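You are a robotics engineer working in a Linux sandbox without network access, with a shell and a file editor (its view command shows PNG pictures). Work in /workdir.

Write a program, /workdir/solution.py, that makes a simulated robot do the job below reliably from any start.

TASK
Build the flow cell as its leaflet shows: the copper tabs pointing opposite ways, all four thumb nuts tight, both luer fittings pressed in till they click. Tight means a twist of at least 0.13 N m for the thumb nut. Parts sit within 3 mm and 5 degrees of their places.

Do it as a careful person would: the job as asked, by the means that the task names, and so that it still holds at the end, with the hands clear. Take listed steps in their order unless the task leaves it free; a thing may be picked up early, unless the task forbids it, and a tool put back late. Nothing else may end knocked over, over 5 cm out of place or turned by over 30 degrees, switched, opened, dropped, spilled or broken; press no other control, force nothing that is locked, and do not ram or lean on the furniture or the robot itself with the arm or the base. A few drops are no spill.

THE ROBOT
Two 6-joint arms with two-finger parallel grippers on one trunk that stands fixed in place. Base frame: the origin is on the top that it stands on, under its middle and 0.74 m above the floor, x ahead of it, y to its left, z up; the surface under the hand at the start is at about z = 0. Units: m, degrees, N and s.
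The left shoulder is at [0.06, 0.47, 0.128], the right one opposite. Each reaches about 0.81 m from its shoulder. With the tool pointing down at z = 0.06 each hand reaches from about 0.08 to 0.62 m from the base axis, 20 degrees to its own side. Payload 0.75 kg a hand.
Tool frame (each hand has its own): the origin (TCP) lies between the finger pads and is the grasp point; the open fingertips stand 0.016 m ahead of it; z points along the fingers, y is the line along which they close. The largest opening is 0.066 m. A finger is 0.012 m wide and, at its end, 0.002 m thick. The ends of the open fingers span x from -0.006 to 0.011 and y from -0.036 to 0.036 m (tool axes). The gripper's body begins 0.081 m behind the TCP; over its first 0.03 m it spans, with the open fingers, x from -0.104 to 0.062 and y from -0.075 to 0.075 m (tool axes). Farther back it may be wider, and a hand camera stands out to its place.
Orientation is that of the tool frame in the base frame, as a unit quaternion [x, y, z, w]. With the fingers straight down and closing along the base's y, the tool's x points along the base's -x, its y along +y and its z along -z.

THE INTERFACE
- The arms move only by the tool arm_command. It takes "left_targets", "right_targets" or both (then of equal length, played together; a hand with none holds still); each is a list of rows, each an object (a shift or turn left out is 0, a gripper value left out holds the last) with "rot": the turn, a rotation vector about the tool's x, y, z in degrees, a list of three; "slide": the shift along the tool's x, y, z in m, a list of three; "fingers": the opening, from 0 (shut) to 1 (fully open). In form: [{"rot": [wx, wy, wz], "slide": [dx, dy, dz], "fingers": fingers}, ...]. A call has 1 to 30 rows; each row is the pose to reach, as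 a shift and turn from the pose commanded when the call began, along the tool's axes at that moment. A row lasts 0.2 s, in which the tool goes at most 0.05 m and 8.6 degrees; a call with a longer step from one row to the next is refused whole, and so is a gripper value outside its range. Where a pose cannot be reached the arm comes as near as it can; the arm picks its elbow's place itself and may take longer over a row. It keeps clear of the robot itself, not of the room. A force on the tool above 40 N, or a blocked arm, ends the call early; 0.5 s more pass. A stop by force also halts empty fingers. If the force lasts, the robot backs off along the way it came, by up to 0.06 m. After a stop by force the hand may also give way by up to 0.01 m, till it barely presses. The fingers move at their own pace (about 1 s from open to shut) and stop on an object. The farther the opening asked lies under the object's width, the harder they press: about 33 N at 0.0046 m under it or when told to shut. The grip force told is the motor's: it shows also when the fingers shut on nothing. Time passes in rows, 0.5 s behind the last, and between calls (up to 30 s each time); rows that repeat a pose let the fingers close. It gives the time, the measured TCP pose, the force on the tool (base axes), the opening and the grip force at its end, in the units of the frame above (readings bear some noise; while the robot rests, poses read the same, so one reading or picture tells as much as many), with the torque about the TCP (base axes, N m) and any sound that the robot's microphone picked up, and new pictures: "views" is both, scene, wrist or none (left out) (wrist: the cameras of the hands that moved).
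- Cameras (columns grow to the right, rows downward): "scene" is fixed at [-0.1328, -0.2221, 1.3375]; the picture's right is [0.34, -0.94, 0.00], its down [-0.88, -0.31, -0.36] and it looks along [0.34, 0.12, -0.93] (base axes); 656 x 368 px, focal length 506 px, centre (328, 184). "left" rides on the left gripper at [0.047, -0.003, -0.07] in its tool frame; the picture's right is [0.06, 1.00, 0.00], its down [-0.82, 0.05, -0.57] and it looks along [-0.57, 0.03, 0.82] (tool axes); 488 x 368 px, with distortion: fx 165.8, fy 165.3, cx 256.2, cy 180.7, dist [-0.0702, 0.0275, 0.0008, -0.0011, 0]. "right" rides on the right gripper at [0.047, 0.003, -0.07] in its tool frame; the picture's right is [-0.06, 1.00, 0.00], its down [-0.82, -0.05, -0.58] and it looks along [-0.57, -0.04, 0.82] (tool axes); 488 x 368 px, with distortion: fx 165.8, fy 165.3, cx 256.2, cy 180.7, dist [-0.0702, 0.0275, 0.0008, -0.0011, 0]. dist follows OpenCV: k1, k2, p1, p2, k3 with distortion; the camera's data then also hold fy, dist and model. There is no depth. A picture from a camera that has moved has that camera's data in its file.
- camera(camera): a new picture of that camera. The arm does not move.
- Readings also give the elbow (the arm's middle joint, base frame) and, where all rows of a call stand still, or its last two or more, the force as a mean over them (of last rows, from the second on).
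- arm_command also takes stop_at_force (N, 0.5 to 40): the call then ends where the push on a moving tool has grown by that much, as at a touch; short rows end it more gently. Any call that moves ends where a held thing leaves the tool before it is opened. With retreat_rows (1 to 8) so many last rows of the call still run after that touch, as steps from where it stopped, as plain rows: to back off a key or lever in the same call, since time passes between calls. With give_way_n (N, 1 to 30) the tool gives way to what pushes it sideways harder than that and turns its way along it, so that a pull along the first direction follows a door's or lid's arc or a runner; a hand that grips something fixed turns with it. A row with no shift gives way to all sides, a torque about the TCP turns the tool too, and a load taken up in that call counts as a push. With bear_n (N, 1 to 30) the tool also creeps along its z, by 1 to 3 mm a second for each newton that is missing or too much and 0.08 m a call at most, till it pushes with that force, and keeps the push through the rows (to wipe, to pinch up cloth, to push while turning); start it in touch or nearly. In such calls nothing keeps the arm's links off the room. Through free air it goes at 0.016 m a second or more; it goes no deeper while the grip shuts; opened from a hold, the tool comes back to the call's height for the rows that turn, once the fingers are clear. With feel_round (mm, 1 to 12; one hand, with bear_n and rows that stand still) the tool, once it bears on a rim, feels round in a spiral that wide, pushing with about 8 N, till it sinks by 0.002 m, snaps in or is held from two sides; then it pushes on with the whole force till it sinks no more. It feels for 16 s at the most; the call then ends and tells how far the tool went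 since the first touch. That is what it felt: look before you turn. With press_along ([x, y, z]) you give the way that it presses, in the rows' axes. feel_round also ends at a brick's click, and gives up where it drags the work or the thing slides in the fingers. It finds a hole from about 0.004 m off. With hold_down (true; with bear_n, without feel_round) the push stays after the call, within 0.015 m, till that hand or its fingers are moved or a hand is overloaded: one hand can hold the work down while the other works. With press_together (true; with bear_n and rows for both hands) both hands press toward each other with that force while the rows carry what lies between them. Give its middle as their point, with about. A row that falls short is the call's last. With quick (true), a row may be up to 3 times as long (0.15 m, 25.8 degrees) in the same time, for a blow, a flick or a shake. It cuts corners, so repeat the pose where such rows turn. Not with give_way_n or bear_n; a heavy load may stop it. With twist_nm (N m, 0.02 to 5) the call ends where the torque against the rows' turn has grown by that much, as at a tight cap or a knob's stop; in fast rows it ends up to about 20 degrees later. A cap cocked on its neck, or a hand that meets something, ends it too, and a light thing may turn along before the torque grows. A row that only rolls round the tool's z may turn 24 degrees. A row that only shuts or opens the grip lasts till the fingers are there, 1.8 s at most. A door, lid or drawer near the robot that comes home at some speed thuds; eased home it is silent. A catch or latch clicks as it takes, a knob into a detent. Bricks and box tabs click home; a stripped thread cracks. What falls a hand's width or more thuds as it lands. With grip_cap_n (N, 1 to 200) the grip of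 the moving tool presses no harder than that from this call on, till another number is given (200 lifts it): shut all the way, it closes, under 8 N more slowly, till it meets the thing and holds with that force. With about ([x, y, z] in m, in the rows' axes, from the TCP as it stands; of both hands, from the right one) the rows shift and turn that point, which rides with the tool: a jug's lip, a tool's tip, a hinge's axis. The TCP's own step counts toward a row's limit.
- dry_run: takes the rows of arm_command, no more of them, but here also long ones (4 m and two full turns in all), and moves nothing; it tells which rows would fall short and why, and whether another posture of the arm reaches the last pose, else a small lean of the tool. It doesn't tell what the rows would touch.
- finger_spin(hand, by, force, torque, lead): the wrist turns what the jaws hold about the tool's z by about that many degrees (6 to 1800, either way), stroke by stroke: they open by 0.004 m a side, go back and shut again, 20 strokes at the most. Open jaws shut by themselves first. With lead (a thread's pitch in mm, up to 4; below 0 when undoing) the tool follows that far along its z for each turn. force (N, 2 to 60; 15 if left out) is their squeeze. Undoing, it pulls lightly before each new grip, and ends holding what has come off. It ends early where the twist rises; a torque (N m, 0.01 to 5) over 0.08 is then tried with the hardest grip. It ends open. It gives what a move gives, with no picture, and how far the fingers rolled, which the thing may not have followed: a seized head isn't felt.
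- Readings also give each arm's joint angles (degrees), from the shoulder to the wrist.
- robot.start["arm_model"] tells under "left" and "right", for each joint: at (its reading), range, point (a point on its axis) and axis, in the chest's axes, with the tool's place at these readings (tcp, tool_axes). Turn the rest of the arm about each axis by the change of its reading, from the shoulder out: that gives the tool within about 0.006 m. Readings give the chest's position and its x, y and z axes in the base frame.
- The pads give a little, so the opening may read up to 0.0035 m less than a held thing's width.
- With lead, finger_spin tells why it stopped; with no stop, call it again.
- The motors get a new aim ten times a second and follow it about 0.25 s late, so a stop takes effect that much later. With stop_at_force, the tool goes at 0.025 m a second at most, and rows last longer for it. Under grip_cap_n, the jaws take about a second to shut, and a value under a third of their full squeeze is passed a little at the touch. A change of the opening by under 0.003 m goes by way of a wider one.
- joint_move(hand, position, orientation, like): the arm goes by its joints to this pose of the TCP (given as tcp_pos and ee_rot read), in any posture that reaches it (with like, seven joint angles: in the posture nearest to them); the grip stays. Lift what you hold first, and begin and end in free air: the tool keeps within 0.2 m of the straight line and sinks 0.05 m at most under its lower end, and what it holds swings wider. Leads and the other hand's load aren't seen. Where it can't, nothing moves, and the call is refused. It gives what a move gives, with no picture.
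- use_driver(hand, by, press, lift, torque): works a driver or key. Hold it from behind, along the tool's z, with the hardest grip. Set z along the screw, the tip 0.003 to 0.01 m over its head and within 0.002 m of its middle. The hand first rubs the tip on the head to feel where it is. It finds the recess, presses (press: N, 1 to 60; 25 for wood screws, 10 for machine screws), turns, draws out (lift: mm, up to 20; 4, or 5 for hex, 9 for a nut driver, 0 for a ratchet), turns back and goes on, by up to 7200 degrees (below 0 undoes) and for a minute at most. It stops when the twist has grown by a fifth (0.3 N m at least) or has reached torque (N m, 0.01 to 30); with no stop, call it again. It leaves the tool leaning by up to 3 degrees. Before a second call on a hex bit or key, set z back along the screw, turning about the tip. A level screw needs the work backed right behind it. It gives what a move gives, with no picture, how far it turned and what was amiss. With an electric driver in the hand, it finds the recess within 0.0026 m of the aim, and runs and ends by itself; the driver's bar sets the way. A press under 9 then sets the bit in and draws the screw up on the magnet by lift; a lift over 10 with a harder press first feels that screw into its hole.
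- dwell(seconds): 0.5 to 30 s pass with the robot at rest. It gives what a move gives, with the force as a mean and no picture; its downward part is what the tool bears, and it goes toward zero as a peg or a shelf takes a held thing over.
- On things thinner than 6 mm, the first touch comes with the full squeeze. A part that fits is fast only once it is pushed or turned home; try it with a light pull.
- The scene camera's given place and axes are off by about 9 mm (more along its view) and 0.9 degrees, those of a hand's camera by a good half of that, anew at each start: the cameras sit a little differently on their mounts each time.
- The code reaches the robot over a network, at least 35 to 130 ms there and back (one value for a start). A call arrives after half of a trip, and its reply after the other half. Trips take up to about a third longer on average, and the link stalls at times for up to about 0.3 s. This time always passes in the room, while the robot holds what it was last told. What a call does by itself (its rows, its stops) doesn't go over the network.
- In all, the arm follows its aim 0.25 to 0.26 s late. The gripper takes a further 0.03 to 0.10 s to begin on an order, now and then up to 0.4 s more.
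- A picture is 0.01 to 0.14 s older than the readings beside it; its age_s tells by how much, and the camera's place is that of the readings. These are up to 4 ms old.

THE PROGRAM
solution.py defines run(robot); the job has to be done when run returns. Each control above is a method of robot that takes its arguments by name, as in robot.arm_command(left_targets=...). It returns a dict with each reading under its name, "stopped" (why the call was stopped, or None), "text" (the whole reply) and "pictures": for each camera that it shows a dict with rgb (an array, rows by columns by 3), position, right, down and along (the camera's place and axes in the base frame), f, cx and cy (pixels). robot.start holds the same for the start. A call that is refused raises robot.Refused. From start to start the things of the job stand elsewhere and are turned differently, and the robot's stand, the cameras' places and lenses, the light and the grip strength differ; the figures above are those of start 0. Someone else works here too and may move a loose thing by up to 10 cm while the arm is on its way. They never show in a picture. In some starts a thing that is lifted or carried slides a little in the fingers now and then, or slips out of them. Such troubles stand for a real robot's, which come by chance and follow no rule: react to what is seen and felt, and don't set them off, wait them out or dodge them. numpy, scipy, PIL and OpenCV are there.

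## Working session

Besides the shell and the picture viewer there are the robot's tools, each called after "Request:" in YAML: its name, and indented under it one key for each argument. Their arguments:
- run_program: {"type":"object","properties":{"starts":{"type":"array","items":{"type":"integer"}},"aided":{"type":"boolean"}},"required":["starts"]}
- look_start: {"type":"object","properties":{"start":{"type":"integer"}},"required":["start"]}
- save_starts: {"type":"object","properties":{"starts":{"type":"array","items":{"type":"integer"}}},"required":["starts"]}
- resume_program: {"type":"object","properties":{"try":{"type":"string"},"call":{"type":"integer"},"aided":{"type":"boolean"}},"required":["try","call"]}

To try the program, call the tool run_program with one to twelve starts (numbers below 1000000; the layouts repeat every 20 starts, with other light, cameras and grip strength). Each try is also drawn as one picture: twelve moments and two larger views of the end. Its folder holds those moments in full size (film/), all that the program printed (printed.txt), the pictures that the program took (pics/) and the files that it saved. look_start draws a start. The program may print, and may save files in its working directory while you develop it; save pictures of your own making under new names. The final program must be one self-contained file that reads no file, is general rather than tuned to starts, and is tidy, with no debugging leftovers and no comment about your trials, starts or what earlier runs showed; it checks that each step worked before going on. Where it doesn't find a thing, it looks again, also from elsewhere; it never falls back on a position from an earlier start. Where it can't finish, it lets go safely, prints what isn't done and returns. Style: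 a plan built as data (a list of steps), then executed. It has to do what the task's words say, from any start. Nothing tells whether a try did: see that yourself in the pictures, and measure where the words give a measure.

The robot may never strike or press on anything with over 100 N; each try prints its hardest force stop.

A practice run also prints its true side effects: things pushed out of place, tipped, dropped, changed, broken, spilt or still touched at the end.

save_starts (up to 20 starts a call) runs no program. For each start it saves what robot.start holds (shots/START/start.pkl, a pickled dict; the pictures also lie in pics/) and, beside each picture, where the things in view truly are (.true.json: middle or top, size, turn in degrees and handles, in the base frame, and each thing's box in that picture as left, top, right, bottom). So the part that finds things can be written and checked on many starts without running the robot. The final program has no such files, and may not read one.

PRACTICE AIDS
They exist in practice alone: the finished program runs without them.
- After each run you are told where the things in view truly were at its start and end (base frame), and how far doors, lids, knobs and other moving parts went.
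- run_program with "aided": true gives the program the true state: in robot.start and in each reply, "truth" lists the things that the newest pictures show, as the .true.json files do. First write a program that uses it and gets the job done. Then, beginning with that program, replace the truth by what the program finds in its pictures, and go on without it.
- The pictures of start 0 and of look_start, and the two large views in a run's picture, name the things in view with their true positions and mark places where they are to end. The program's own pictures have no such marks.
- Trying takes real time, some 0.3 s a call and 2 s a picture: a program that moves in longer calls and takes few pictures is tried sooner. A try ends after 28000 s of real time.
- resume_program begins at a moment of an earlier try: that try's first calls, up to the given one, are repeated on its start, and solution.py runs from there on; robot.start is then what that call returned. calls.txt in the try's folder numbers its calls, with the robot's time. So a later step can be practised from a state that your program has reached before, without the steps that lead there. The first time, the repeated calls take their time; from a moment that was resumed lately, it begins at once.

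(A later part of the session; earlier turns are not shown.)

```bash
cd /workdir; cat src/f_skills.py; cat dev/rec.py dev/build.py dev/e3.py dev/e4.py dev/util.py dev/fits.py
```

```text
# ---------------------------------------------------------------- skills

PAD = 3.5 * MM
BITE = {"felt": 4.5 * MM, "nut": 10 * MM, "luer": 18 * MM, "frame": 9 * MM, "end plate": 10 * MM}
LOOSELY, RESTING = spread_of((10, 10, 0.7), (0.3, 0.3, 5)), spread_of((2, 2, 0.7), (0.3, 0.3, 1.5))


def grip_on(kind, turn, tilt):
    """A tool pose in a part's frame that holds the part between the fingertips."""
    tips = HEIGHT[kind] - BITE.get(kind, 9.5 * MM)
    return pointing_down((0, 0, tips + 3 * MM), turn, tilt) @ frame((-PAD, 0, 3 * MM - FINGERTIP))


def opening_for(kind):
    return min(GRIP_WIDTH[kind] + 12 * MM, FULL_OPENING)


def awkwardness(arm, pose):
    """How unfit a tool pose is for an arm, together with the pose above it."""
    turned = abs(wrap(heading(pose) - arm.chain.bearing(pose)))
    above = at_height(pose, max(pose[2, 3] + 0.03, 0.115))
    return max(arm.chain.strain(pose), arm.chain.strain(above)) ** 2 + turned / 600


class Builder:
    """Knows where the parts lie and carries out the steps."""

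    def __init__(self, robot):
        self.robot = robot
        self.arms = [Arm(robot, side) for side in ("left", "right")]
        self.cell, self.loose = None, []

    # ---- getting about

    def park(self, arm):
        side = 1 if arm.side == "left" else -1
        goal = pointing_down((0.3, 0.42 * side, 0.25), -20 * side)
        if apart(arm.pose, goal) > 0.03:
            arm.travel(goal)

    def take_turn(self, arm):
        for other in self.arms:
            if other is not arm:
                self.park(other)

    def get_ready(self):
        for arm in self.arms:
            views = [(View(self.robot.start["pictures"][arm.side]), arm.opening)]
            self.park(arm)
            arm.fingers(0.03)
            views.append((arm.look(), arm.opening))
            views[-1][0].clear[3:-3, 3:-3] = 1
            if not arm.find_mount(views):
                raise Trouble(f"the {arm.side} camera doesn't show its fingers")
            log("mount", show(arm.mount))  #dev

    # ---- choosing

    def choose(self, part, place, ways, yaws=None):
        """The best arm, grip and seat for bringing a part to a place on the cell."""
        options = []
        turns = range(0, 360, 30 if part.kind in ROUND else 180)
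        for arm in self.arms:
            for tilt in (0, 10, 20, 28, 35):
                grips = {turn: grip_on(part.kind, turn, tilt) for turn in turns}
                taking = {turn: awkwardness(arm, part.pose @ grips[turn]) for turn in turns}
                giving = {way: awkwardness(arm, self.cell.pose @ level(place, way) @ grips[0]) for way in ways}
                options += [(taking[turn] + giving[way] + tilt / 50, arm, grips[turn], level(place, way - turn))
                            for turn in turns for way in ways if yaws is None or (way - turn) % 360 in yaws]
        return min(options, key=lambda option: option[0])

    # ---- seeing

    def find(self, arm, part, span, yaws):
        view = arm.look()
        arm.expect(LOOSELY)
        grain = 0.8 * MM if part.kind in ROUND else 1.5 * MM
        poses = [pose for _, pose in view.match(part.faces(), part.pose, span, yaws, grain)]
        return arm.behold(view, part, poses)

    def vantage(self, arm):
        """The tool pose near the cell from which most of it shows past the fingers and the load."""
        cell, options = self.cell, []
        rim = apply(cell.pose, rectangle(SLAB + 10 * MM, SLAB_TOP)[:, :3])
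        yaw = heading(arm.pose) if apart(arm.pose, cell.pose) < 0.05 else arm.chain.bearing(
            pointing_down(cell.pose[:3, 3]))
        for turn in (0, 45, -45, 90, -90):
            for x in (-0.06, -0.03, 0, 0.03, 0.06):
                for y in (0, 0.07, -0.07, 0.13, -0.13):
                    pose = level(cell.pose[:3, 3], yaw + turn) @ pointing_down((x, y, 0.16))
                    shown = arm.view.shows(apply(inverse(pose @ arm.mount), rim)[None]).mean()
                    options.append((np.hypot(x, y) + abs(turn) / 900 - shown, pose))
        options.sort(key=lambda option: option[0])
        return next(pose for _, pose in options if arm.chain.strain(pose) < 0.9)

    def find_cell(self, arm):
        arm.travel(self.vantage(arm))
        if not (self.find(arm, self.cell, 0.04, range(-15, 16, 3))
                or self.find(arm, self.cell, 0.13, range(-60, 61, 4))):
            raise Trouble("the base isn't where it was")

    def come_over(self, arm, seat):
        """Brings the load high over its seat, with the cell in sight."""
        cell = self.cell
        for fresh in (cell not in arm.sightings, True):
            if fresh:
                arm.look()
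                self.find_cell(arm)
            else:
                cell.pose = arm.recall(cell)
                arm.expect(RESTING)
            arm.travel(cell.pose @ at_height(seat, ROD_TOP + 0.025) @ inverse(arm.hold))
            if arm.behold(arm.look(), cell):
                return
        raise Trouble("the base doesn't show under the hand")

    def watch_plate(self, arm, plate, least=0.6):
        """Measures a plate of the stack past the rods and what is on them."""
        view = arm.look()
        boxes = self.cell.rods() + self.cell.fittings()
        view.covers += [(inverse(view.pose) @ self.cell.pose @ pose, half) for pose, half in boxes]
        return arm.behold(view, plate, least=least)

    # ---- handling

    def pick(self, arm, part, grip):
        yaws = (0,) if part.kind in ROUND else range(-15, 16, 3)
        arm.travel(raised(part.pose, 0.08) @ grip, FULL_OPENING)
        if not self.find(arm, part, 0.04, yaws):
            raise Trouble(f"the {part.kind} isn't where it was")
        clear = HEIGHT[part.kind] - (grip @ (PAD, 0, FINGERTIP, 1))[2] + 8 * MM
        arm.glide(raised(part.pose, clear + 0.015) @ grip, opening=opening_for(part.kind))
        for _ in range(3):
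            if not arm.behold(arm.look(), part):
                raise Trouble(f"the {part.kind} doesn't show from near by")
            way = apart(arm.pose, part.pose @ grip)
            arm.settle(raised(part.pose, clear) @ grip, 1.3 * MM, 5)
            if way < 6 * MM:
                break
        arm.glide(part.pose @ grip, 0.006)
        log("   at grip", show(inverse(part.pose @ grip) @ arm.pose))  #dev
        arm.fingers(0)
        log("   width", arm.opening, arm.reply[arm.side + "_grip_force"])  #dev
        if abs(arm.opening - GRIP_WIDTH[part.kind] + 1 * MM) > 3 * MM:
            arm.fingers(opening_for(part.kind))
            raise Trouble(f"the fingers didn't get hold of the {part.kind}")
        arm.load, arm.hold = part, inverse(arm.pose) @ part.pose
        arm.hold[1, 3] = 0
        self.loose.remove(part)

    def align(self, arm, target, seat, watch, tolerance):
        """Holds the load at a pose in a target's frame, as the camera sees the two."""
        for _ in range(4):
            arm.settle(target.pose @ seat @ inverse(arm.hold), tolerance, 5)
            if not watch():
                raise Trouble(f"the {target.kind} is out of sight")
            miss = inverse(target.pose @ seat) @ arm.pose @ arm.hold
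            log("   miss", show(miss))  #dev
            if np.hypot(*miss[:2, 3]) < tolerance + 0.2 * MM and lean(miss) < 2:
                if abs(heading(miss)) < 0.8 or arm.load.kind in ROUND:
                    return

    def let_go(self, arm, seat):
        part, arm.load = arm.load, None
        arm.fingers(opening_for(part.kind))
        self.cell.fitted.append(Part(part.kind, seat))
        arm.glide(at_height(arm.pose, CARRY_HEIGHT), 0.015)

    # ---- steps

    def stack(self, kind):
        """Threads a plate onto the four rods."""
        cell = self.cell
        tabs = [round(heading(plate.pose) + 180) % 360 for plate in cell.plates() if plate.kind == "copper"]
        options = [(*self.choose(part, (0, 0, cell.top()), (0, 180), tabs if tabs and kind == "copper" else None), part)
                   for part in self.loose if part.kind == kind]
        cost, arm, grip, seat, part = min(options, key=lambda option: option[0])
        log("STEP", kind, arm.side, round(cost, 2), "tilt", round(180 - lean(grip)), "call", self.robot.n)  #dev
        self.take_turn(arm)
        self.pick(arm, part, grip)
        self.come_over(arm, seat)
        watch = lambda: arm.behold(arm.look(), cell)
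        for _ in range(4):
            self.align(arm, cell, at_height(seat, ROD_TOP + 6 * MM), watch, 0.8 * MM)
            arm.glide(cell.pose @ at_height(seat, ROD_TOP - 10 * MM) @ inverse(arm.hold), 0.004, free=False)
            watch()
            miss = inverse(cell.pose @ seat) @ arm.pose @ arm.hold
            log("   threaded?", show(miss), arm.reply[arm.side + "_wrist_force"])  #dev
            if seat[2, 3] + miss[2, 3] < ROD_TOP - 6 * MM and lean(miss) < 3:
                break
            arm.glide(raised(arm.pose, 0.025), 0.008)
        else:
            raise Trouble(f"the {kind} won't go onto the rods")
        tips = apply(inverse(arm.hold), [(PAD + x, 0, FINGERTIP) for x in (-5 * MM, 5 * MM)])[:, 2].min()
        arm.glide(cell.pose @ raised(seat, max(-tips, 0) + 1 * MM) @ inverse(arm.hold), 0.007, free=False)
        log("   down", show(inverse(cell.pose @ seat) @ arm.pose @ arm.hold), arm.reply[arm.side + "_wrist_force"])  #dev
        self.let_go(arm, seat)
        if not watch():
            raise Trouble(f"the {kind} doesn't lie flat on the stack")
        near_truth(self.robot, cell.pose, kind)  #dev

    def inlay(self, kind):
        """Sets the felt into the window of the topmost frame."""
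        cell = self.cell
        options = [(*self.choose(part, cell.plates()[-1].pose[:3, 3], (0, 180)), part)
                   for part in self.loose if part.kind == kind]
        cost, arm, grip, seat, part = min(options, key=lambda option: option[0])
        log("STEP", kind, arm.side, round(cost, 2), "tilt", round(180 - lean(grip)), "call", self.robot.n)  #dev
        self.take_turn(arm)
        self.pick(arm, part, grip)
        self.come_over(arm, seat)
        window = Part("frame", cell.pose @ seat)
        arm.expect(spread_of((1, 1, 0.5), (0.3, 0.3, 1)))
        watch = lambda: self.watch_plate(arm, window)
        arm.glide(raised(window.pose, 0.03) @ inverse(arm.hold))
        watch()
        for _ in range(4):
            self.align(arm, window, frame((0, 0, HEIGHT["frame"] + 4 * MM)), watch, 0.5 * MM)
            arm.glide(window.pose @ inverse(arm.hold), 0.003, free=False)
            watch()
            miss = inverse(window.pose) @ arm.pose @ arm.hold
            log("   inlaid?", show(miss), arm.reply[arm.side + "_wrist_force"])  #dev
            near_truth(self.robot, cell.pose, kind)  #dev
            if miss[2, 3] < HEIGHT["frame"] - 1.3 * MM:
                break
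            arm.glide(raised(arm.pose, 0.012), 0.006)
        else:
            raise Trouble("the felt won't go into the window")
        self.let_go(arm, seat)
        arm.look()
        near_truth(self.robot, cell.pose, kind)  #dev

# ---- dev only
import pickle, sys, time
np.set_printoptions(precision=1, suppress=True, linewidth=200)
LOG = open("trace.txt", "w")
FITS = open("fits.pkl", "wb")
def log(*a): print(*a, file=LOG, flush=True)
def show(T):
    x = untwist(T); return np.r_[x[:3] * 1000, np.degrees(x[3:])].round(1)
def xyz(T): return np.r_[T[:3, 3] * 1000, heading(T), lean(T)].round(1)
T0, SPENT = time.time(), {}
_fit, _init = View.fit, View.__init__
def _init2(s, picture):
    _init(s, picture); s.tag = picture.get("tag")
def _fit2(s, pose, shape, spread, *a, **k):
    f = _fit(s, pose, shape, spread, *a, **k)
    E = shape(inverse(f.pose)[:3, 3]); E = E[s.shows(apply(f.pose, E[None, :, :3]))[0] & (E[:, 6] > 0)]
    pickle.dump((s.tag, getattr(getattr(shape, "__self__", None), "kind", "other"), pose, f.pose, E.astype("f4"), f.support, f.shown), FITS); FITS.flush()
    return f
View.fit, View.__init__ = _fit2, _init2
class Recorder:
    def __init__(s, robot):
        s.robot, s.start, s.Refused, s.calls = robot, robot.start, robot.Refused, []
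        s.file = open("log.pkl", "wb"); s.n = s.base = s._c = s.clock = 0; s.truth = robot.start.get("truth")
        s.dump("start", {}, robot.start)
    def dump(s, name, kw, r):
        for c, p in (r.get("pictures") or {}).items(): p["tag"] = (s.n, c)
        r = dict(r)
        if r.get("pictures"):
            r["pictures"] = {c: {**p, "rgb": cv2.imencode(".png", np.asarray(p["rgb"]))[1].tobytes()} for c, p in r["pictures"].items()}
        pickle.dump((name, kw, r), s.file); s.file.flush()
    def __getattr__(s, name):
        def f(**kw):
            t = time.time(); r = getattr(s.robot, name)(**kw); e = SPENT.setdefault(name, [0, 0]); e[0] += 1; e[1] += time.time() - t; s.n += 1; s.dump(name, kw, r); s.clock = r.get("clock", getattr(s, "_c", 0)); s._c = s.clock
            if r.get("truth"): s.truth = r["truth"]
            extra = [l for l in r["text"].split("\n") if l and not l.startswith(("left_", "right_", "chest", "clock", "pictures", "left joints", "right joints", "truth", "stops so far"))]
            if name == "camera": log("   #", s.n, "camera", kw["camera"])
            elif r.get("stopped") or extra: log("   #", s.n, name, "|".join(extra)[:600])
            return r
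        return f
KIND = {"copper collector": "copper", "graphite electrode": "graphite", "flow frame": "frame", "membrane plate": "membrane", "carbon felt block": "felt", "thumb nut": "nut", "cell base": "cell", "luer fitting": "luer"}
def things(tr): return tr["things"] if isinstance(tr, dict) else tr
def truth_parts(tr):
    out = []
    for t in things(tr):
        k = KIND.get(t["name"], t["name"]); T = level((*t["centre"][:2], t["foot_top_z"][0]), t["yaw"])
        if k == "copper": T = T @ frame((-0.01, 0, 0))
        out.append(Cell(k, T) if k == "cell" else Part(k, T))
    return out
def near_truth(robot, T, kind=None, r=0.07):
    for t in things(robot.truth or []):
        if np.hypot(*(np.array(t["centre"][:2]) - T[:2, 3])) < r and (kind is None or KIND.get(t["name"], t["name"]) in (kind, "cell")): log("      truth", t["name"], t["centre"], t["yaw"], t["tilt"], t["foot_top_z"])
def save(b):
    ids = {id(b.cell): "cell"}
    plain = lambda p: (p.kind, p.pose)
    state = dict(arms=[{k: v for k, v in a.__dict__.items() if k not in ("robot", "chain", "reply", "load", "view", "sightings")} | {"chain": a.chain.__dict__, "load": a.load and plain(a.load), "sight": a.sightings.get(b.cell)} for a in b.arms],
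                 cell=(b.cell.pose, [plain(p) for p in b.cell.fitted]), loose=[plain(p) for p in b.loose], extra={k: v for k, v in b.__dict__.items() if k not in ("robot", "arms", "cell", "loose")})
    pickle.dump(state, open(f"state{b.robot.n + b.robot.base}.pkl", "wb")); log("SAVED", b.robot.n + b.robot.base, "clock", b.robot.clock, "real", round(time.time() - T0), {k: (v[0], round(v[1])) for k, v in SPENT.items()})
def restore(robot, run, call):
    state = pickle.load(open(f"/workdir/runs/{run}/state{call}.pkl", "rb")); robot.base = call
    b = Builder.__new__(Builder); b.robot, b.arms = robot, []; b.__dict__.update(state["extra"])
    b.cell = Cell("cell", state["cell"][0], [Part(*p) for p in state["cell"][1]]); b.loose = [Part(*p) for p in state["loose"]]
    for d in state["arms"]:
        a = Arm.__new__(Arm); a.__dict__.update(d); a.robot = robot; a.chain = Chain.__new__(Chain); a.chain.__dict__.update(d["chain"]); a.load = d["load"] and Part(*d["load"])
        a.view, a.sightings = None, {b.cell: d["sight"]} if d["sight"] else {}; b.arms.append(a)
    return b
import sys,glob
code=''.join(open(f).read() for f in sorted(glob.glob('/workdir/src/*.py')))
if sys.argv[1:]==['final']:
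    code=''.join(l for l in code.splitlines(True) if not l.rstrip().endswith('#dev'))
else:
    code+=''.join(open('/workdir/dev/'+n).read() for n in ['rec.py']+sys.argv[1:])
open('/workdir/solution.py','w').write(code); compile(code,'solution.py','exec'); print(len(code.splitlines()),'lines')

def run(robot):
    robot = Recorder(robot)
    b = Builder(robot); b.get_ready()
    robot.camera(camera="scene")
    parts = truth_parts(robot.truth); b.cell = [p for p in parts if p.kind == "cell"][0]; b.loose = [p for p in parts if p.kind != "cell"]
    for kind in ("copper", "graphite", "gasket", "frame", "membrane", "frame", "felt", "gasket", "graphite", "copper", "end plate"):
        for attempt in range(3):
            try:
                (b.inlay if kind == "felt" else b.stack)(kind)
                save(b); break
            except Trouble as t:
                log("TROUBLE", t); print("TROUBLE", t); save(b)
                if not isinstance(t, Dropped): return
                for a in b.arms: b.park(a)
                robot.camera(camera="scene"); near_truth(robot, b.cell.pose, kind, 1)
                b.loose = [p for p in truth_parts(robot.truth) if apart(p.pose, b.cell.pose) > 0.03]

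def run(robot):
    robot = Recorder(robot); log(robot.start.keys())
    b = restore(robot, "011_start1", 150); self = b; cell = b.cell; kind = "felt"
    options = [(*self.choose(part, cell.plates()[-1].pose[:3, 3], (0, 180)), part) for part in self.loose if part.kind == kind]
    cost, arm, grip, seat, part = min(options, key=lambda option: option[0])
    self.take_turn(arm); self.pick(arm, part, grip); self.come_over(arm, seat)
    window = Part("frame", cell.pose @ seat)
    arm.expect(spread_of((1, 1, 0.5), (0.3, 0.3, 1)))
    watch = lambda: self.watch_plate(arm, window)
    arm.glide(raised(window.pose, 0.03) @ inverse(arm.hold)); watch()
    def report(tag):
        watch(); log(tag, show(inverse(window.pose) @ arm.pose @ arm.hold), arm.reply[arm.side + "_wrist_force"], "clock", robot.clock); near_truth(robot, cell.pose, kind)
    for off in ((1.2, 0.8), (-1, 1.2)):
        arm.settle(window.pose @ frame((off[0] * MM, off[1] * MM, 0.011)) @ inverse(arm.hold), 0.8 * MM, 3); report("before")
        arm.call("arm_command", **{arm.side + "_targets": [{}] * 3}, bear_n=5, feel_round=3); report("FELT ROUND")
        arm.glide(raised(arm.pose, 0.02), 0.006)
    for off in ((1, 1), (-1, 1), (-1, -1), (1, -1)):
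        corner = frame((*FELT, 0)); lean_in = twist([0, 0, 0, -0.1, 0.09, 0])
        def at(inset, z, share): return window.pose @ frame((off[0] * MM - inset, off[1] * MM - inset, z)) @ corner @ between(np.eye(4), lean_in, share) @ inverse(corner) @ inverse(arm.hold)
        arm.settle(at(2 * MM, 0.011, 1), 1 * MM, 3); report("before")
        arm.follow([at(2 * MM, 0.007, 1), at(2 * MM, 0.004, 1), at(2 * MM, 0.004, 1), at(0, 0.004, 1), at(-2 * MM, 0.004, 1), at(-3 * MM, 0.004, 1), at(-3 * MM, 0.003, .6), at(-3 * MM, 0.002, .3), at(-2 * MM, 0.001, 0), at(-1 * MM, 0.0, 0)], free=False); report("CORNER")
        if off != (1, -1): arm.glide(raised(arm.pose, 0.02), 0.006)
    self.let_go(arm, seat); arm.look(); near_truth(robot, cell.pose, kind); save(b)
import pickle,cv2,numpy as np,os,sys
def load(run):
    out=[]
    with open(f'/workdir/runs/{run}/log.pkl','rb') as f:
        while True:
            try: n,kw,r=pickle.load(f)
            except EOFError: break
            out.append((n,kw,r))
    return out
def dec(r):
    if r.get('pictures'):
        r=dict(r); r['pictures']={c:{**p,'rgb':cv2.imdecode(np.frombuffer(p['rgb'],'u1'),1) if isinstance(p['rgb'],bytes) else p['rgb']} for c,p in r['pictures'].items()}
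    return r
def src(*names):
    import glob,types
    m=types.ModuleType('sol'); sys.modules['sol']=m
    code=''.join(open(f).read() for f in sorted(glob.glob('/workdir/src/*.py')))+''.join(open('/workdir/dev/'+n).read() for n in names)
    open('/workdir/tmp/sol.py','w').write(code); exec(compile(code,'/workdir/tmp/sol.py','exec'),m.__dict__); return m
def draw(v,items,S=500,pad=12,gamma=1,box=None):
    U=[v.pixels(E[:,:3]@T[:3,:3].T+T[:3,3]) for T,E in items]
    if box is None:
        A=np.vstack(U); x0,y0=np.maximum(A.min(0)-pad,0).astype(int); x1,y1=(A.max(0)+pad).astype(int)
    else: x0,y0,x1,y1=box
    c=v.rgb[y0:y1,x0:x1]
    if c.size==0: c=v.rgb; x0=y0=0
    c=((c/255.)**gamma*255).astype('u1'); S=S/max(c.shape[:2])
    im=cv2.resize(c,None,fx=S,fy=S,interpolation=cv2.INTER_CUBIC)
    for k,uv in enumerate(U):
        for u in np.clip(uv,-999,999): cv2.circle(im,tuple(np.round(((u-(x0,y0)+.5)*S-.5)*16).astype(int).tolist()),12,[(0,255,0),(0,0,255),(255,0,255),(0,255,255)][k%4],-1,cv2.LINE_AA,4)
    return im
def label(im,t): im=np.ascontiguousarray(im); cv2.putText(im,t,(3,13),0,.45,(255,255,0),1,cv2.LINE_AA); return im
def sheet(ims,out='/workdir/tmp/a.png',cols=3):
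    h=max(i.shape[0] for i in ims);w=max(i.shape[1] for i in ims); M=np.zeros((h*((len(ims)+cols-1)//cols),w*min(cols,len(ims)),3),'u1')
    for k,i in enumerate(ims): M[(k//cols)*h:(k//cols)*h+i.shape[0],(k%cols)*w:(k%cols)*w+i.shape[1]]=i
    cv2.imwrite(out,M[...,::-1])
def fits(run):
    F=[]; f=open(f'/workdir/runs/{run}/fits.pkl','rb')
    while True:
        try: F.append(pickle.load(f))
        except EOFError: return F
# usage: fits.py run first last [kind] [cols] [size]  -> tmp/a.png : overlays of the fits made on these calls' pictures
from util import *
m=src()
run=sys.argv[1]; want=set()
for a in sys.argv[2].split(','):
    a=a.split('-'); want|=set(range(int(a[0]),int(a[-1])+1))
kind=sys.argv[3] if len(sys.argv)>3 and sys.argv[3]!='-' else None
cols=int(sys.argv[4]) if len(sys.argv)>4 else 3; S=int(sys.argv[5]) if len(sys.argv)>5 else 560
L=load(run); F={}
with open(f'/workdir/runs/{run}/fits.pkl','rb') as f:
    while True:
        try: e=pickle.load(f)
        except EOFError: break
        if e[0] and e[0][0] in want and (kind is None or e[1]==kind): 
            d=F.setdefault(e[0],{})
            if e[1] not in d or e[5]>d[e[1]][5]: d[e[1]]=e
ims=[]
for n in sorted(want):
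    if n>=len(L) or not L[n][2].get('pictures'): continue
    for c,p in dec(L[n][2])['pictures'].items():
        v=m.View(p); es=[e for e in F.get((n,c),{}).values() if len(e[4])]
        if kind and not es: continue
        box=None if kind else (0,0,v.rgb.shape[1],v.rgb.shape[0])
        ims.append(label(draw(v,[(e[3],e[4]) for e in es],S=S,box=box,gamma=.8),f'{n} '+' '.join(f'{e[1]} {e[5]:.2f}/{e[6]:.0f}' for e in es)))
sheet(ims,cols=cols)
```

```bash
cd /workdir; ls runs; for r in 012_start1 013_start1 014_start1; do ls runs/$r | head -20; done; cat runs/013_start1/trace.txt | cut -c1-220 | head -80
```

```text
002_start1
003_start0
004_start0
005_start1
005_start2
005_start5
005_start8
006_start6
007_start3
007_start6
008_start0
009_start0
010_start0
010_start1
011_start1
011_start2
012_start1
013_start1
calls.txt
film
film.png
fits.pkl
log.pkl
pics
printed.txt
solution.py
state209.pkl
trace.txt
calls.txt
film
film.png
fits.pkl
log.pkl
pics
printed.txt
solution.py
trace.txt
   settle 0 [ 1.3  1.  -2.2] -0.2
   settle 1 [ 1.   0.1 -0.7] 0.1
A mean [ 0.36 -0.69  1.11 -0.08  0.1  -0.16] sd [0.53 0.87 1.17 0.08 0.12 0.07 0.13 0.17 0.35 0.09 0.27 0.11]
[[-0.1  1.2  0.5  0.9 -0.5  0.7  0.2  0. ]
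 [-2.3 -1.6 -0.3  0.1  0.2 -1.  -0.9  0.3]]
B slow mean [ 0.09 -0.49  0.82 -0.1   0.11 -0.08] sd [0.43 0.37 1.17 0.12 0.2  0.13 0.07 0.18 0.17 0.11 0.19 0.12]
[[ 0.4  0.   0.2  0.4  0.7 -0.  -0.2 -0.8]
 [ 0.  -0.7 -1.1 -0.6 -0.8 -0.5 -0.  -0.2]]
C fast mean [ 0.6  -1.45 -1.15  0.    0.19  0.16] sd [1.15 0.98 0.91 0.13 0.06 0.07 0.16 0.16 0.23 0.13 0.15 0.19]
[[-0.7 -1.2  1.   0.8  0.   2.6  0.7  1.6]
 [-0.8 -1.2 -0.7 -0.3 -2.  -3.7 -1.5 -1.4]]
D vertical mean [ 0.62 -1.04  1.15 -0.07  0.18  0.15] sd [0.47 0.71 1.53 0.08 0.07 0.05 0.08 0.1  0.34 0.   0.25 0.07]
[[ 0.6  0.5  1.2  0.9  0.9 -0.2  1.1  0. ]
 [-2.4 -1.9 -0.6 -0.6 -0.8 -1.3 -0.3 -0.4]]
E long mean [ 0.5  -0.65 -0.01  0.1  -0.05 -0.04] sd [0.84 1.01 0.56 0.07 0.11 0.17 0.12 0.18 0.24 0.07 0.11 0.16]
[[-0.3  0.2  0.9 -0.6 -0.1  0.7  1.   2.2]
 [-0.3 -0.1 -3.  -1.  -0.3  0.6 -1.  -0.1]]
F ease mean [ 0.88 -0.96  2.52 -0.05  0.29 -0.12] sd [0.53 0.69 1.76 0.11 0.11 0.14 0.07 0.13 0.32 0.08 0.23 0.17]
[[ 1.6  0.1  1.2  0.6  0.6  0.6  1.7  0.6]
 [-0.3 -1.9 -0.3 -0.4 -2.1 -0.7 -0.6 -1.4]]
dwell [ 0.8 -1.4  0.1 -0.   0.2  0.2]
dwell [ 0.8 -1.3  0.6 -0.1  0.2  0.2]
dwell [ 1.  -1.3  0.9 -0.1  0.2  0.2]
dwell [ 1.2 -1.5  1.1 -0.1  0.2  0.2]
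A mean [ 2.7 -1.2  6.8 -0.2  0.8 -0.4] sd [0. 0. 0. 0. 0. 0. 0. 0. 0. 0. 0. 0.]
[[ 2.7]
 [-1.2]]
step 0 [ 2.9 -1.2  7.  -0.3  0.8 -0.4]
step 0 [ 4.  -0.8  8.4 -0.4  1.1 -0.3]
step 0 [ 4.1 -0.8  8.5 -0.4  1.1 -0.3]
step 0 [ 4.2 -0.8  8.7 -0.4  1.1 -0.3]
step 0 [ 4.6 -0.8  9.3 -0.5  1.1 -0.3]
step 0 [ 5.  -0.5 10.7 -0.5  1.3 -0.3]
step 0 [ 5.7 -0.2 11.  -0.6  1.4 -0.3]
step 0 [ 7.7 -0.6 14.4 -0.7  1.7 -0.3]
step 1 [ 7.8 -0.6 14.4 -0.7  1.7 -0.3]
step 1 [ 7.8 -0.7 14.4 -0.7  1.7 -0.3]
step 1 [ 8.7 -0.1 16.1 -0.8  1.9 -0.3]
step 1 [ 8.8  0.  16.2 -0.8  1.9 -0.3]
step 1 [ 8.8  0.  16.2 -0.8  1.9 -0.3]
step 1 [ 9.3  0.1 16.9 -0.8  1.8 -0.3]
step 1 [ 9.4  0.1 16.9 -0.8  1.8 -0.3]
step 1 [ 9.4  0.2 16.8 -0.8  1.9 -0.3]
joint_move 0.9000000000000057 [ 5.2 -0.2  8.9 -0.5  1.3  0.2]ls: cannot access 'runs/014_start1': No such file or directory
```

```bash
cd /workdir; cat runs/012_start1/trace.txt | cut -c1-200 | head -70; cd dev; python3 fits.py 012_start1 14-34 felt 4 420
```

```text
dict_keys(['stopped', 'text', 'clock', 'left_tcp_pos', 'left_ee_rot', 'left_wrist_force', 'left_torque', 'left_grip_width', 'left_grip_force', 'left_joint angles', 'left_elbow', 'right_tcp_pos', 'righ
   # 2 camera right
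   learn felt 0.98 38 innov [ 3.9  0.3 -4.  -0.4 -0.2 -0.4] offs [ 0.5  0.  -0.1 -1.   0.5  0. ] sd [0.4 0.1 1. ]
      -> [ 438.5 -273.6   14.4  -90.4    0. ]
   # 4 camera right
   learn felt 0.97 38 innov [-0.5 -0.2 -0.4  0.  -0.   0.1] offs [ 0.4 -0.  -0.1 -0.9  0.6 -0. ] sd [0.3 0.1 0.5]
      -> [ 438.2 -273.2   14.3  -90.2    0. ]
   settle 0 [-0.9  1.  -1. ] -0.0
   settle 1 [-1.3  0.8 -0.3] -0.0
   settle 2 [0.4 1.7 0.1] -0.2
   settle 3 [0.1 1.7 1.9] -0.2
   settle 4 [1.5 0.9 0.9] -0.0
   at grip [-0.6 -1.2 -1.   0.3 -0.1 -0.3]
   width 0.0254 29.0
   # 13 camera right
   load 0.92 31 [ 1.3  0.1  1.2 -0.   3.7  0.1]
   learn cell 0.94 122 innov [-0.9  0.7  3.4 -0.1  0.6  0.3] offs [ 0.5  0.2  0.1 -1.   0.6  0. ] sd [0.1 0.1 0.4]
      -> [ 235.6 -124.7    0.8  -88.6    0.3]
   # 15 camera right
   load 0.92 31 [ 0.2  0.1  0.3 -0.1  0.1  0.1]
   learn frame 1.0 79 innov [ 0.6  0.3 -0.9 -0.  -0.3  0.1] offs [ 0.5  0.1  0.1 -1.   0.5  0. ] sd [0.1 0.1 0.2]
      -> [ 235.8 -124.9   43.5  -88.5    0.2]
   settle 0 [ 1.3 -2.1 -0.7] 0.1
   settle 1 [-0.4 -1.   0.1] -0.3
   settle 2 [ 0.5 -1.9 -2.7] 0.1
   # 19 camera right
   load 0.95 30 [ 0.  -0.   0.1 -0.1  0.3  0.2]
   learn frame 0.9 60 innov [ 0.1 -0.1 -0.1  0.  -0.  -0. ] offs [ 0.5  0.1  0.1 -0.9  0.5  0. ] sd [0.1 0.1 0.1]
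      -> [ 235.8 -125.    43.5  -88.5    0.2]
before [ 3.2  1.4  8.6  0.1 -0.3  0.4] [-0.4, -1.8, 1.5] clock 244.2
      truth cell base [0.239, -0.125, 0.041] -89.0 0 [0.0, 0.082]
      truth carbon felt block [0.241, -0.128, 0.056] -89.0 5 [0.05, 0.061]
   # 20 arm_command the right tool went since the first touch: [-0.0016, -0.0018, -0.0007]
   # 21 camera right
   load 0.92 31 [-0.1  0.1 -0.   0.1  0.1 -0.2]
   learn frame 0.94 63 innov [-0.1 -0.5 -0.2 -0.   0.  -0. ] offs [ 0.4  0.1  0.  -0.9  0.6 -0. ] sd [0.1 0.1 0.1]
      -> [ 235.8 -125.    43.5  -88.6    0.2]
FELT ROUND [ 3.6  0.8  7.7  1.   0.9 -0.2] [3.7, 7.3, 5.9] clock 261.9
      truth cell base [0.239, -0.125, 0.041] -89.0 0 [0.0, 0.082]
      truth carbon felt block [0.24, -0.129, 0.055] -89.0 3 [0.05, 0.06]
   settle 0 [-2.  -3.5 -3. ] 0.5
   settle 1 [ 0.6 -2.6 -1.7] 0.0
   settle 2 [-0.8  0.4 -0.3] 0.0
   # 26 camera right
   load 0.91 31 [ 0.1 -0.1  0.1  0.1 -0.2  0.1]
   learn frame 0.91 69 innov [ 0.1 -0.3  0.1 -0.  -0.  -0. ] offs [ 0.4  0.1  0.  -1.   0.5 -0.1] sd [0.1 0.1 0.1]
      -> [ 235.8 -125.    43.5  -88.5    0.2]
before [-1.4  0.6 10.7  0.  -0.3  0.2] [-0.3, 1.0, 2.4] clock 269.3
      truth cell base [0.239, -0.125, 0.041] -89.0 0 [0.0, 0.082]
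      truth carbon felt block [0.24, -0.123, 0.058] -89.0 4 [0.052, 0.063]
   # 27 arm_command the right tool went since the first touch: [-0.0013, -0.0018, -0.0007]
   # 28 camera right
   load 0.91 26 [ 0.2 -0.   0.3 -0.1  0.3  0.1]
   learn frame 0.85 63 innov [-0.7  0.4  0.2  0.   0.1  0. ] offs [ 0.4  0.1  0.1 -1.   0.5 -0.1] sd [0.1 0.1 0.1]
      -> [ 235.8 -125.    43.5  -88.5    0.3]
FELT ROUND [ 1.6 -0.4  7.8  0.3  0.2  0.5] [2.7, 8.5, 7.0] clock 286.9
      truth cell base [0.239, -0.125, 0.041] -89.0 0 [0.0, 0.082]
      truth carbon felt block [0.239, -0.126, 0.055] -89.0 3 [0.05, 0.06]
   settle 0 [ 0.5 -5.5 -4.6] 0.1
   settle 1 [-0.9 -4.7 -3.3] 0.2
   settle 2 [-1.5 -4.6 -2.7] -0.0
   # 33 camera right
   load 0.92 31 [ 0.1  0.5  0.4  0.2 -0.9 -0.9]
   learn frame 1.0 64 innov [ 0.6 -0.5 -0.1 -0.  -0.  -0. ] offs [ 0.4  0.1  0.  -0.9  0.5 -0.2] sd [0.1 0.1 0.1]
      -> [ 235.8 -125.    43.5  -88.6    0.3]
before [ 3.4 -1.6 12.1 -5.9  3.5 -0.8] [0.1, 0.9, 1.1] clock 294.6
      truth cell base [0.239, -0.125, 0.041] -89.0 0 [0.0, 0.082]
      truth carbon felt block [0.237, -0.128, 0.058] -89.0 6 [0.053, 0.064]
   # 35 camera right
   load 0.94 22 [-0.2 -0.2 -0.5  0.2  0.9 -0.2]
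```

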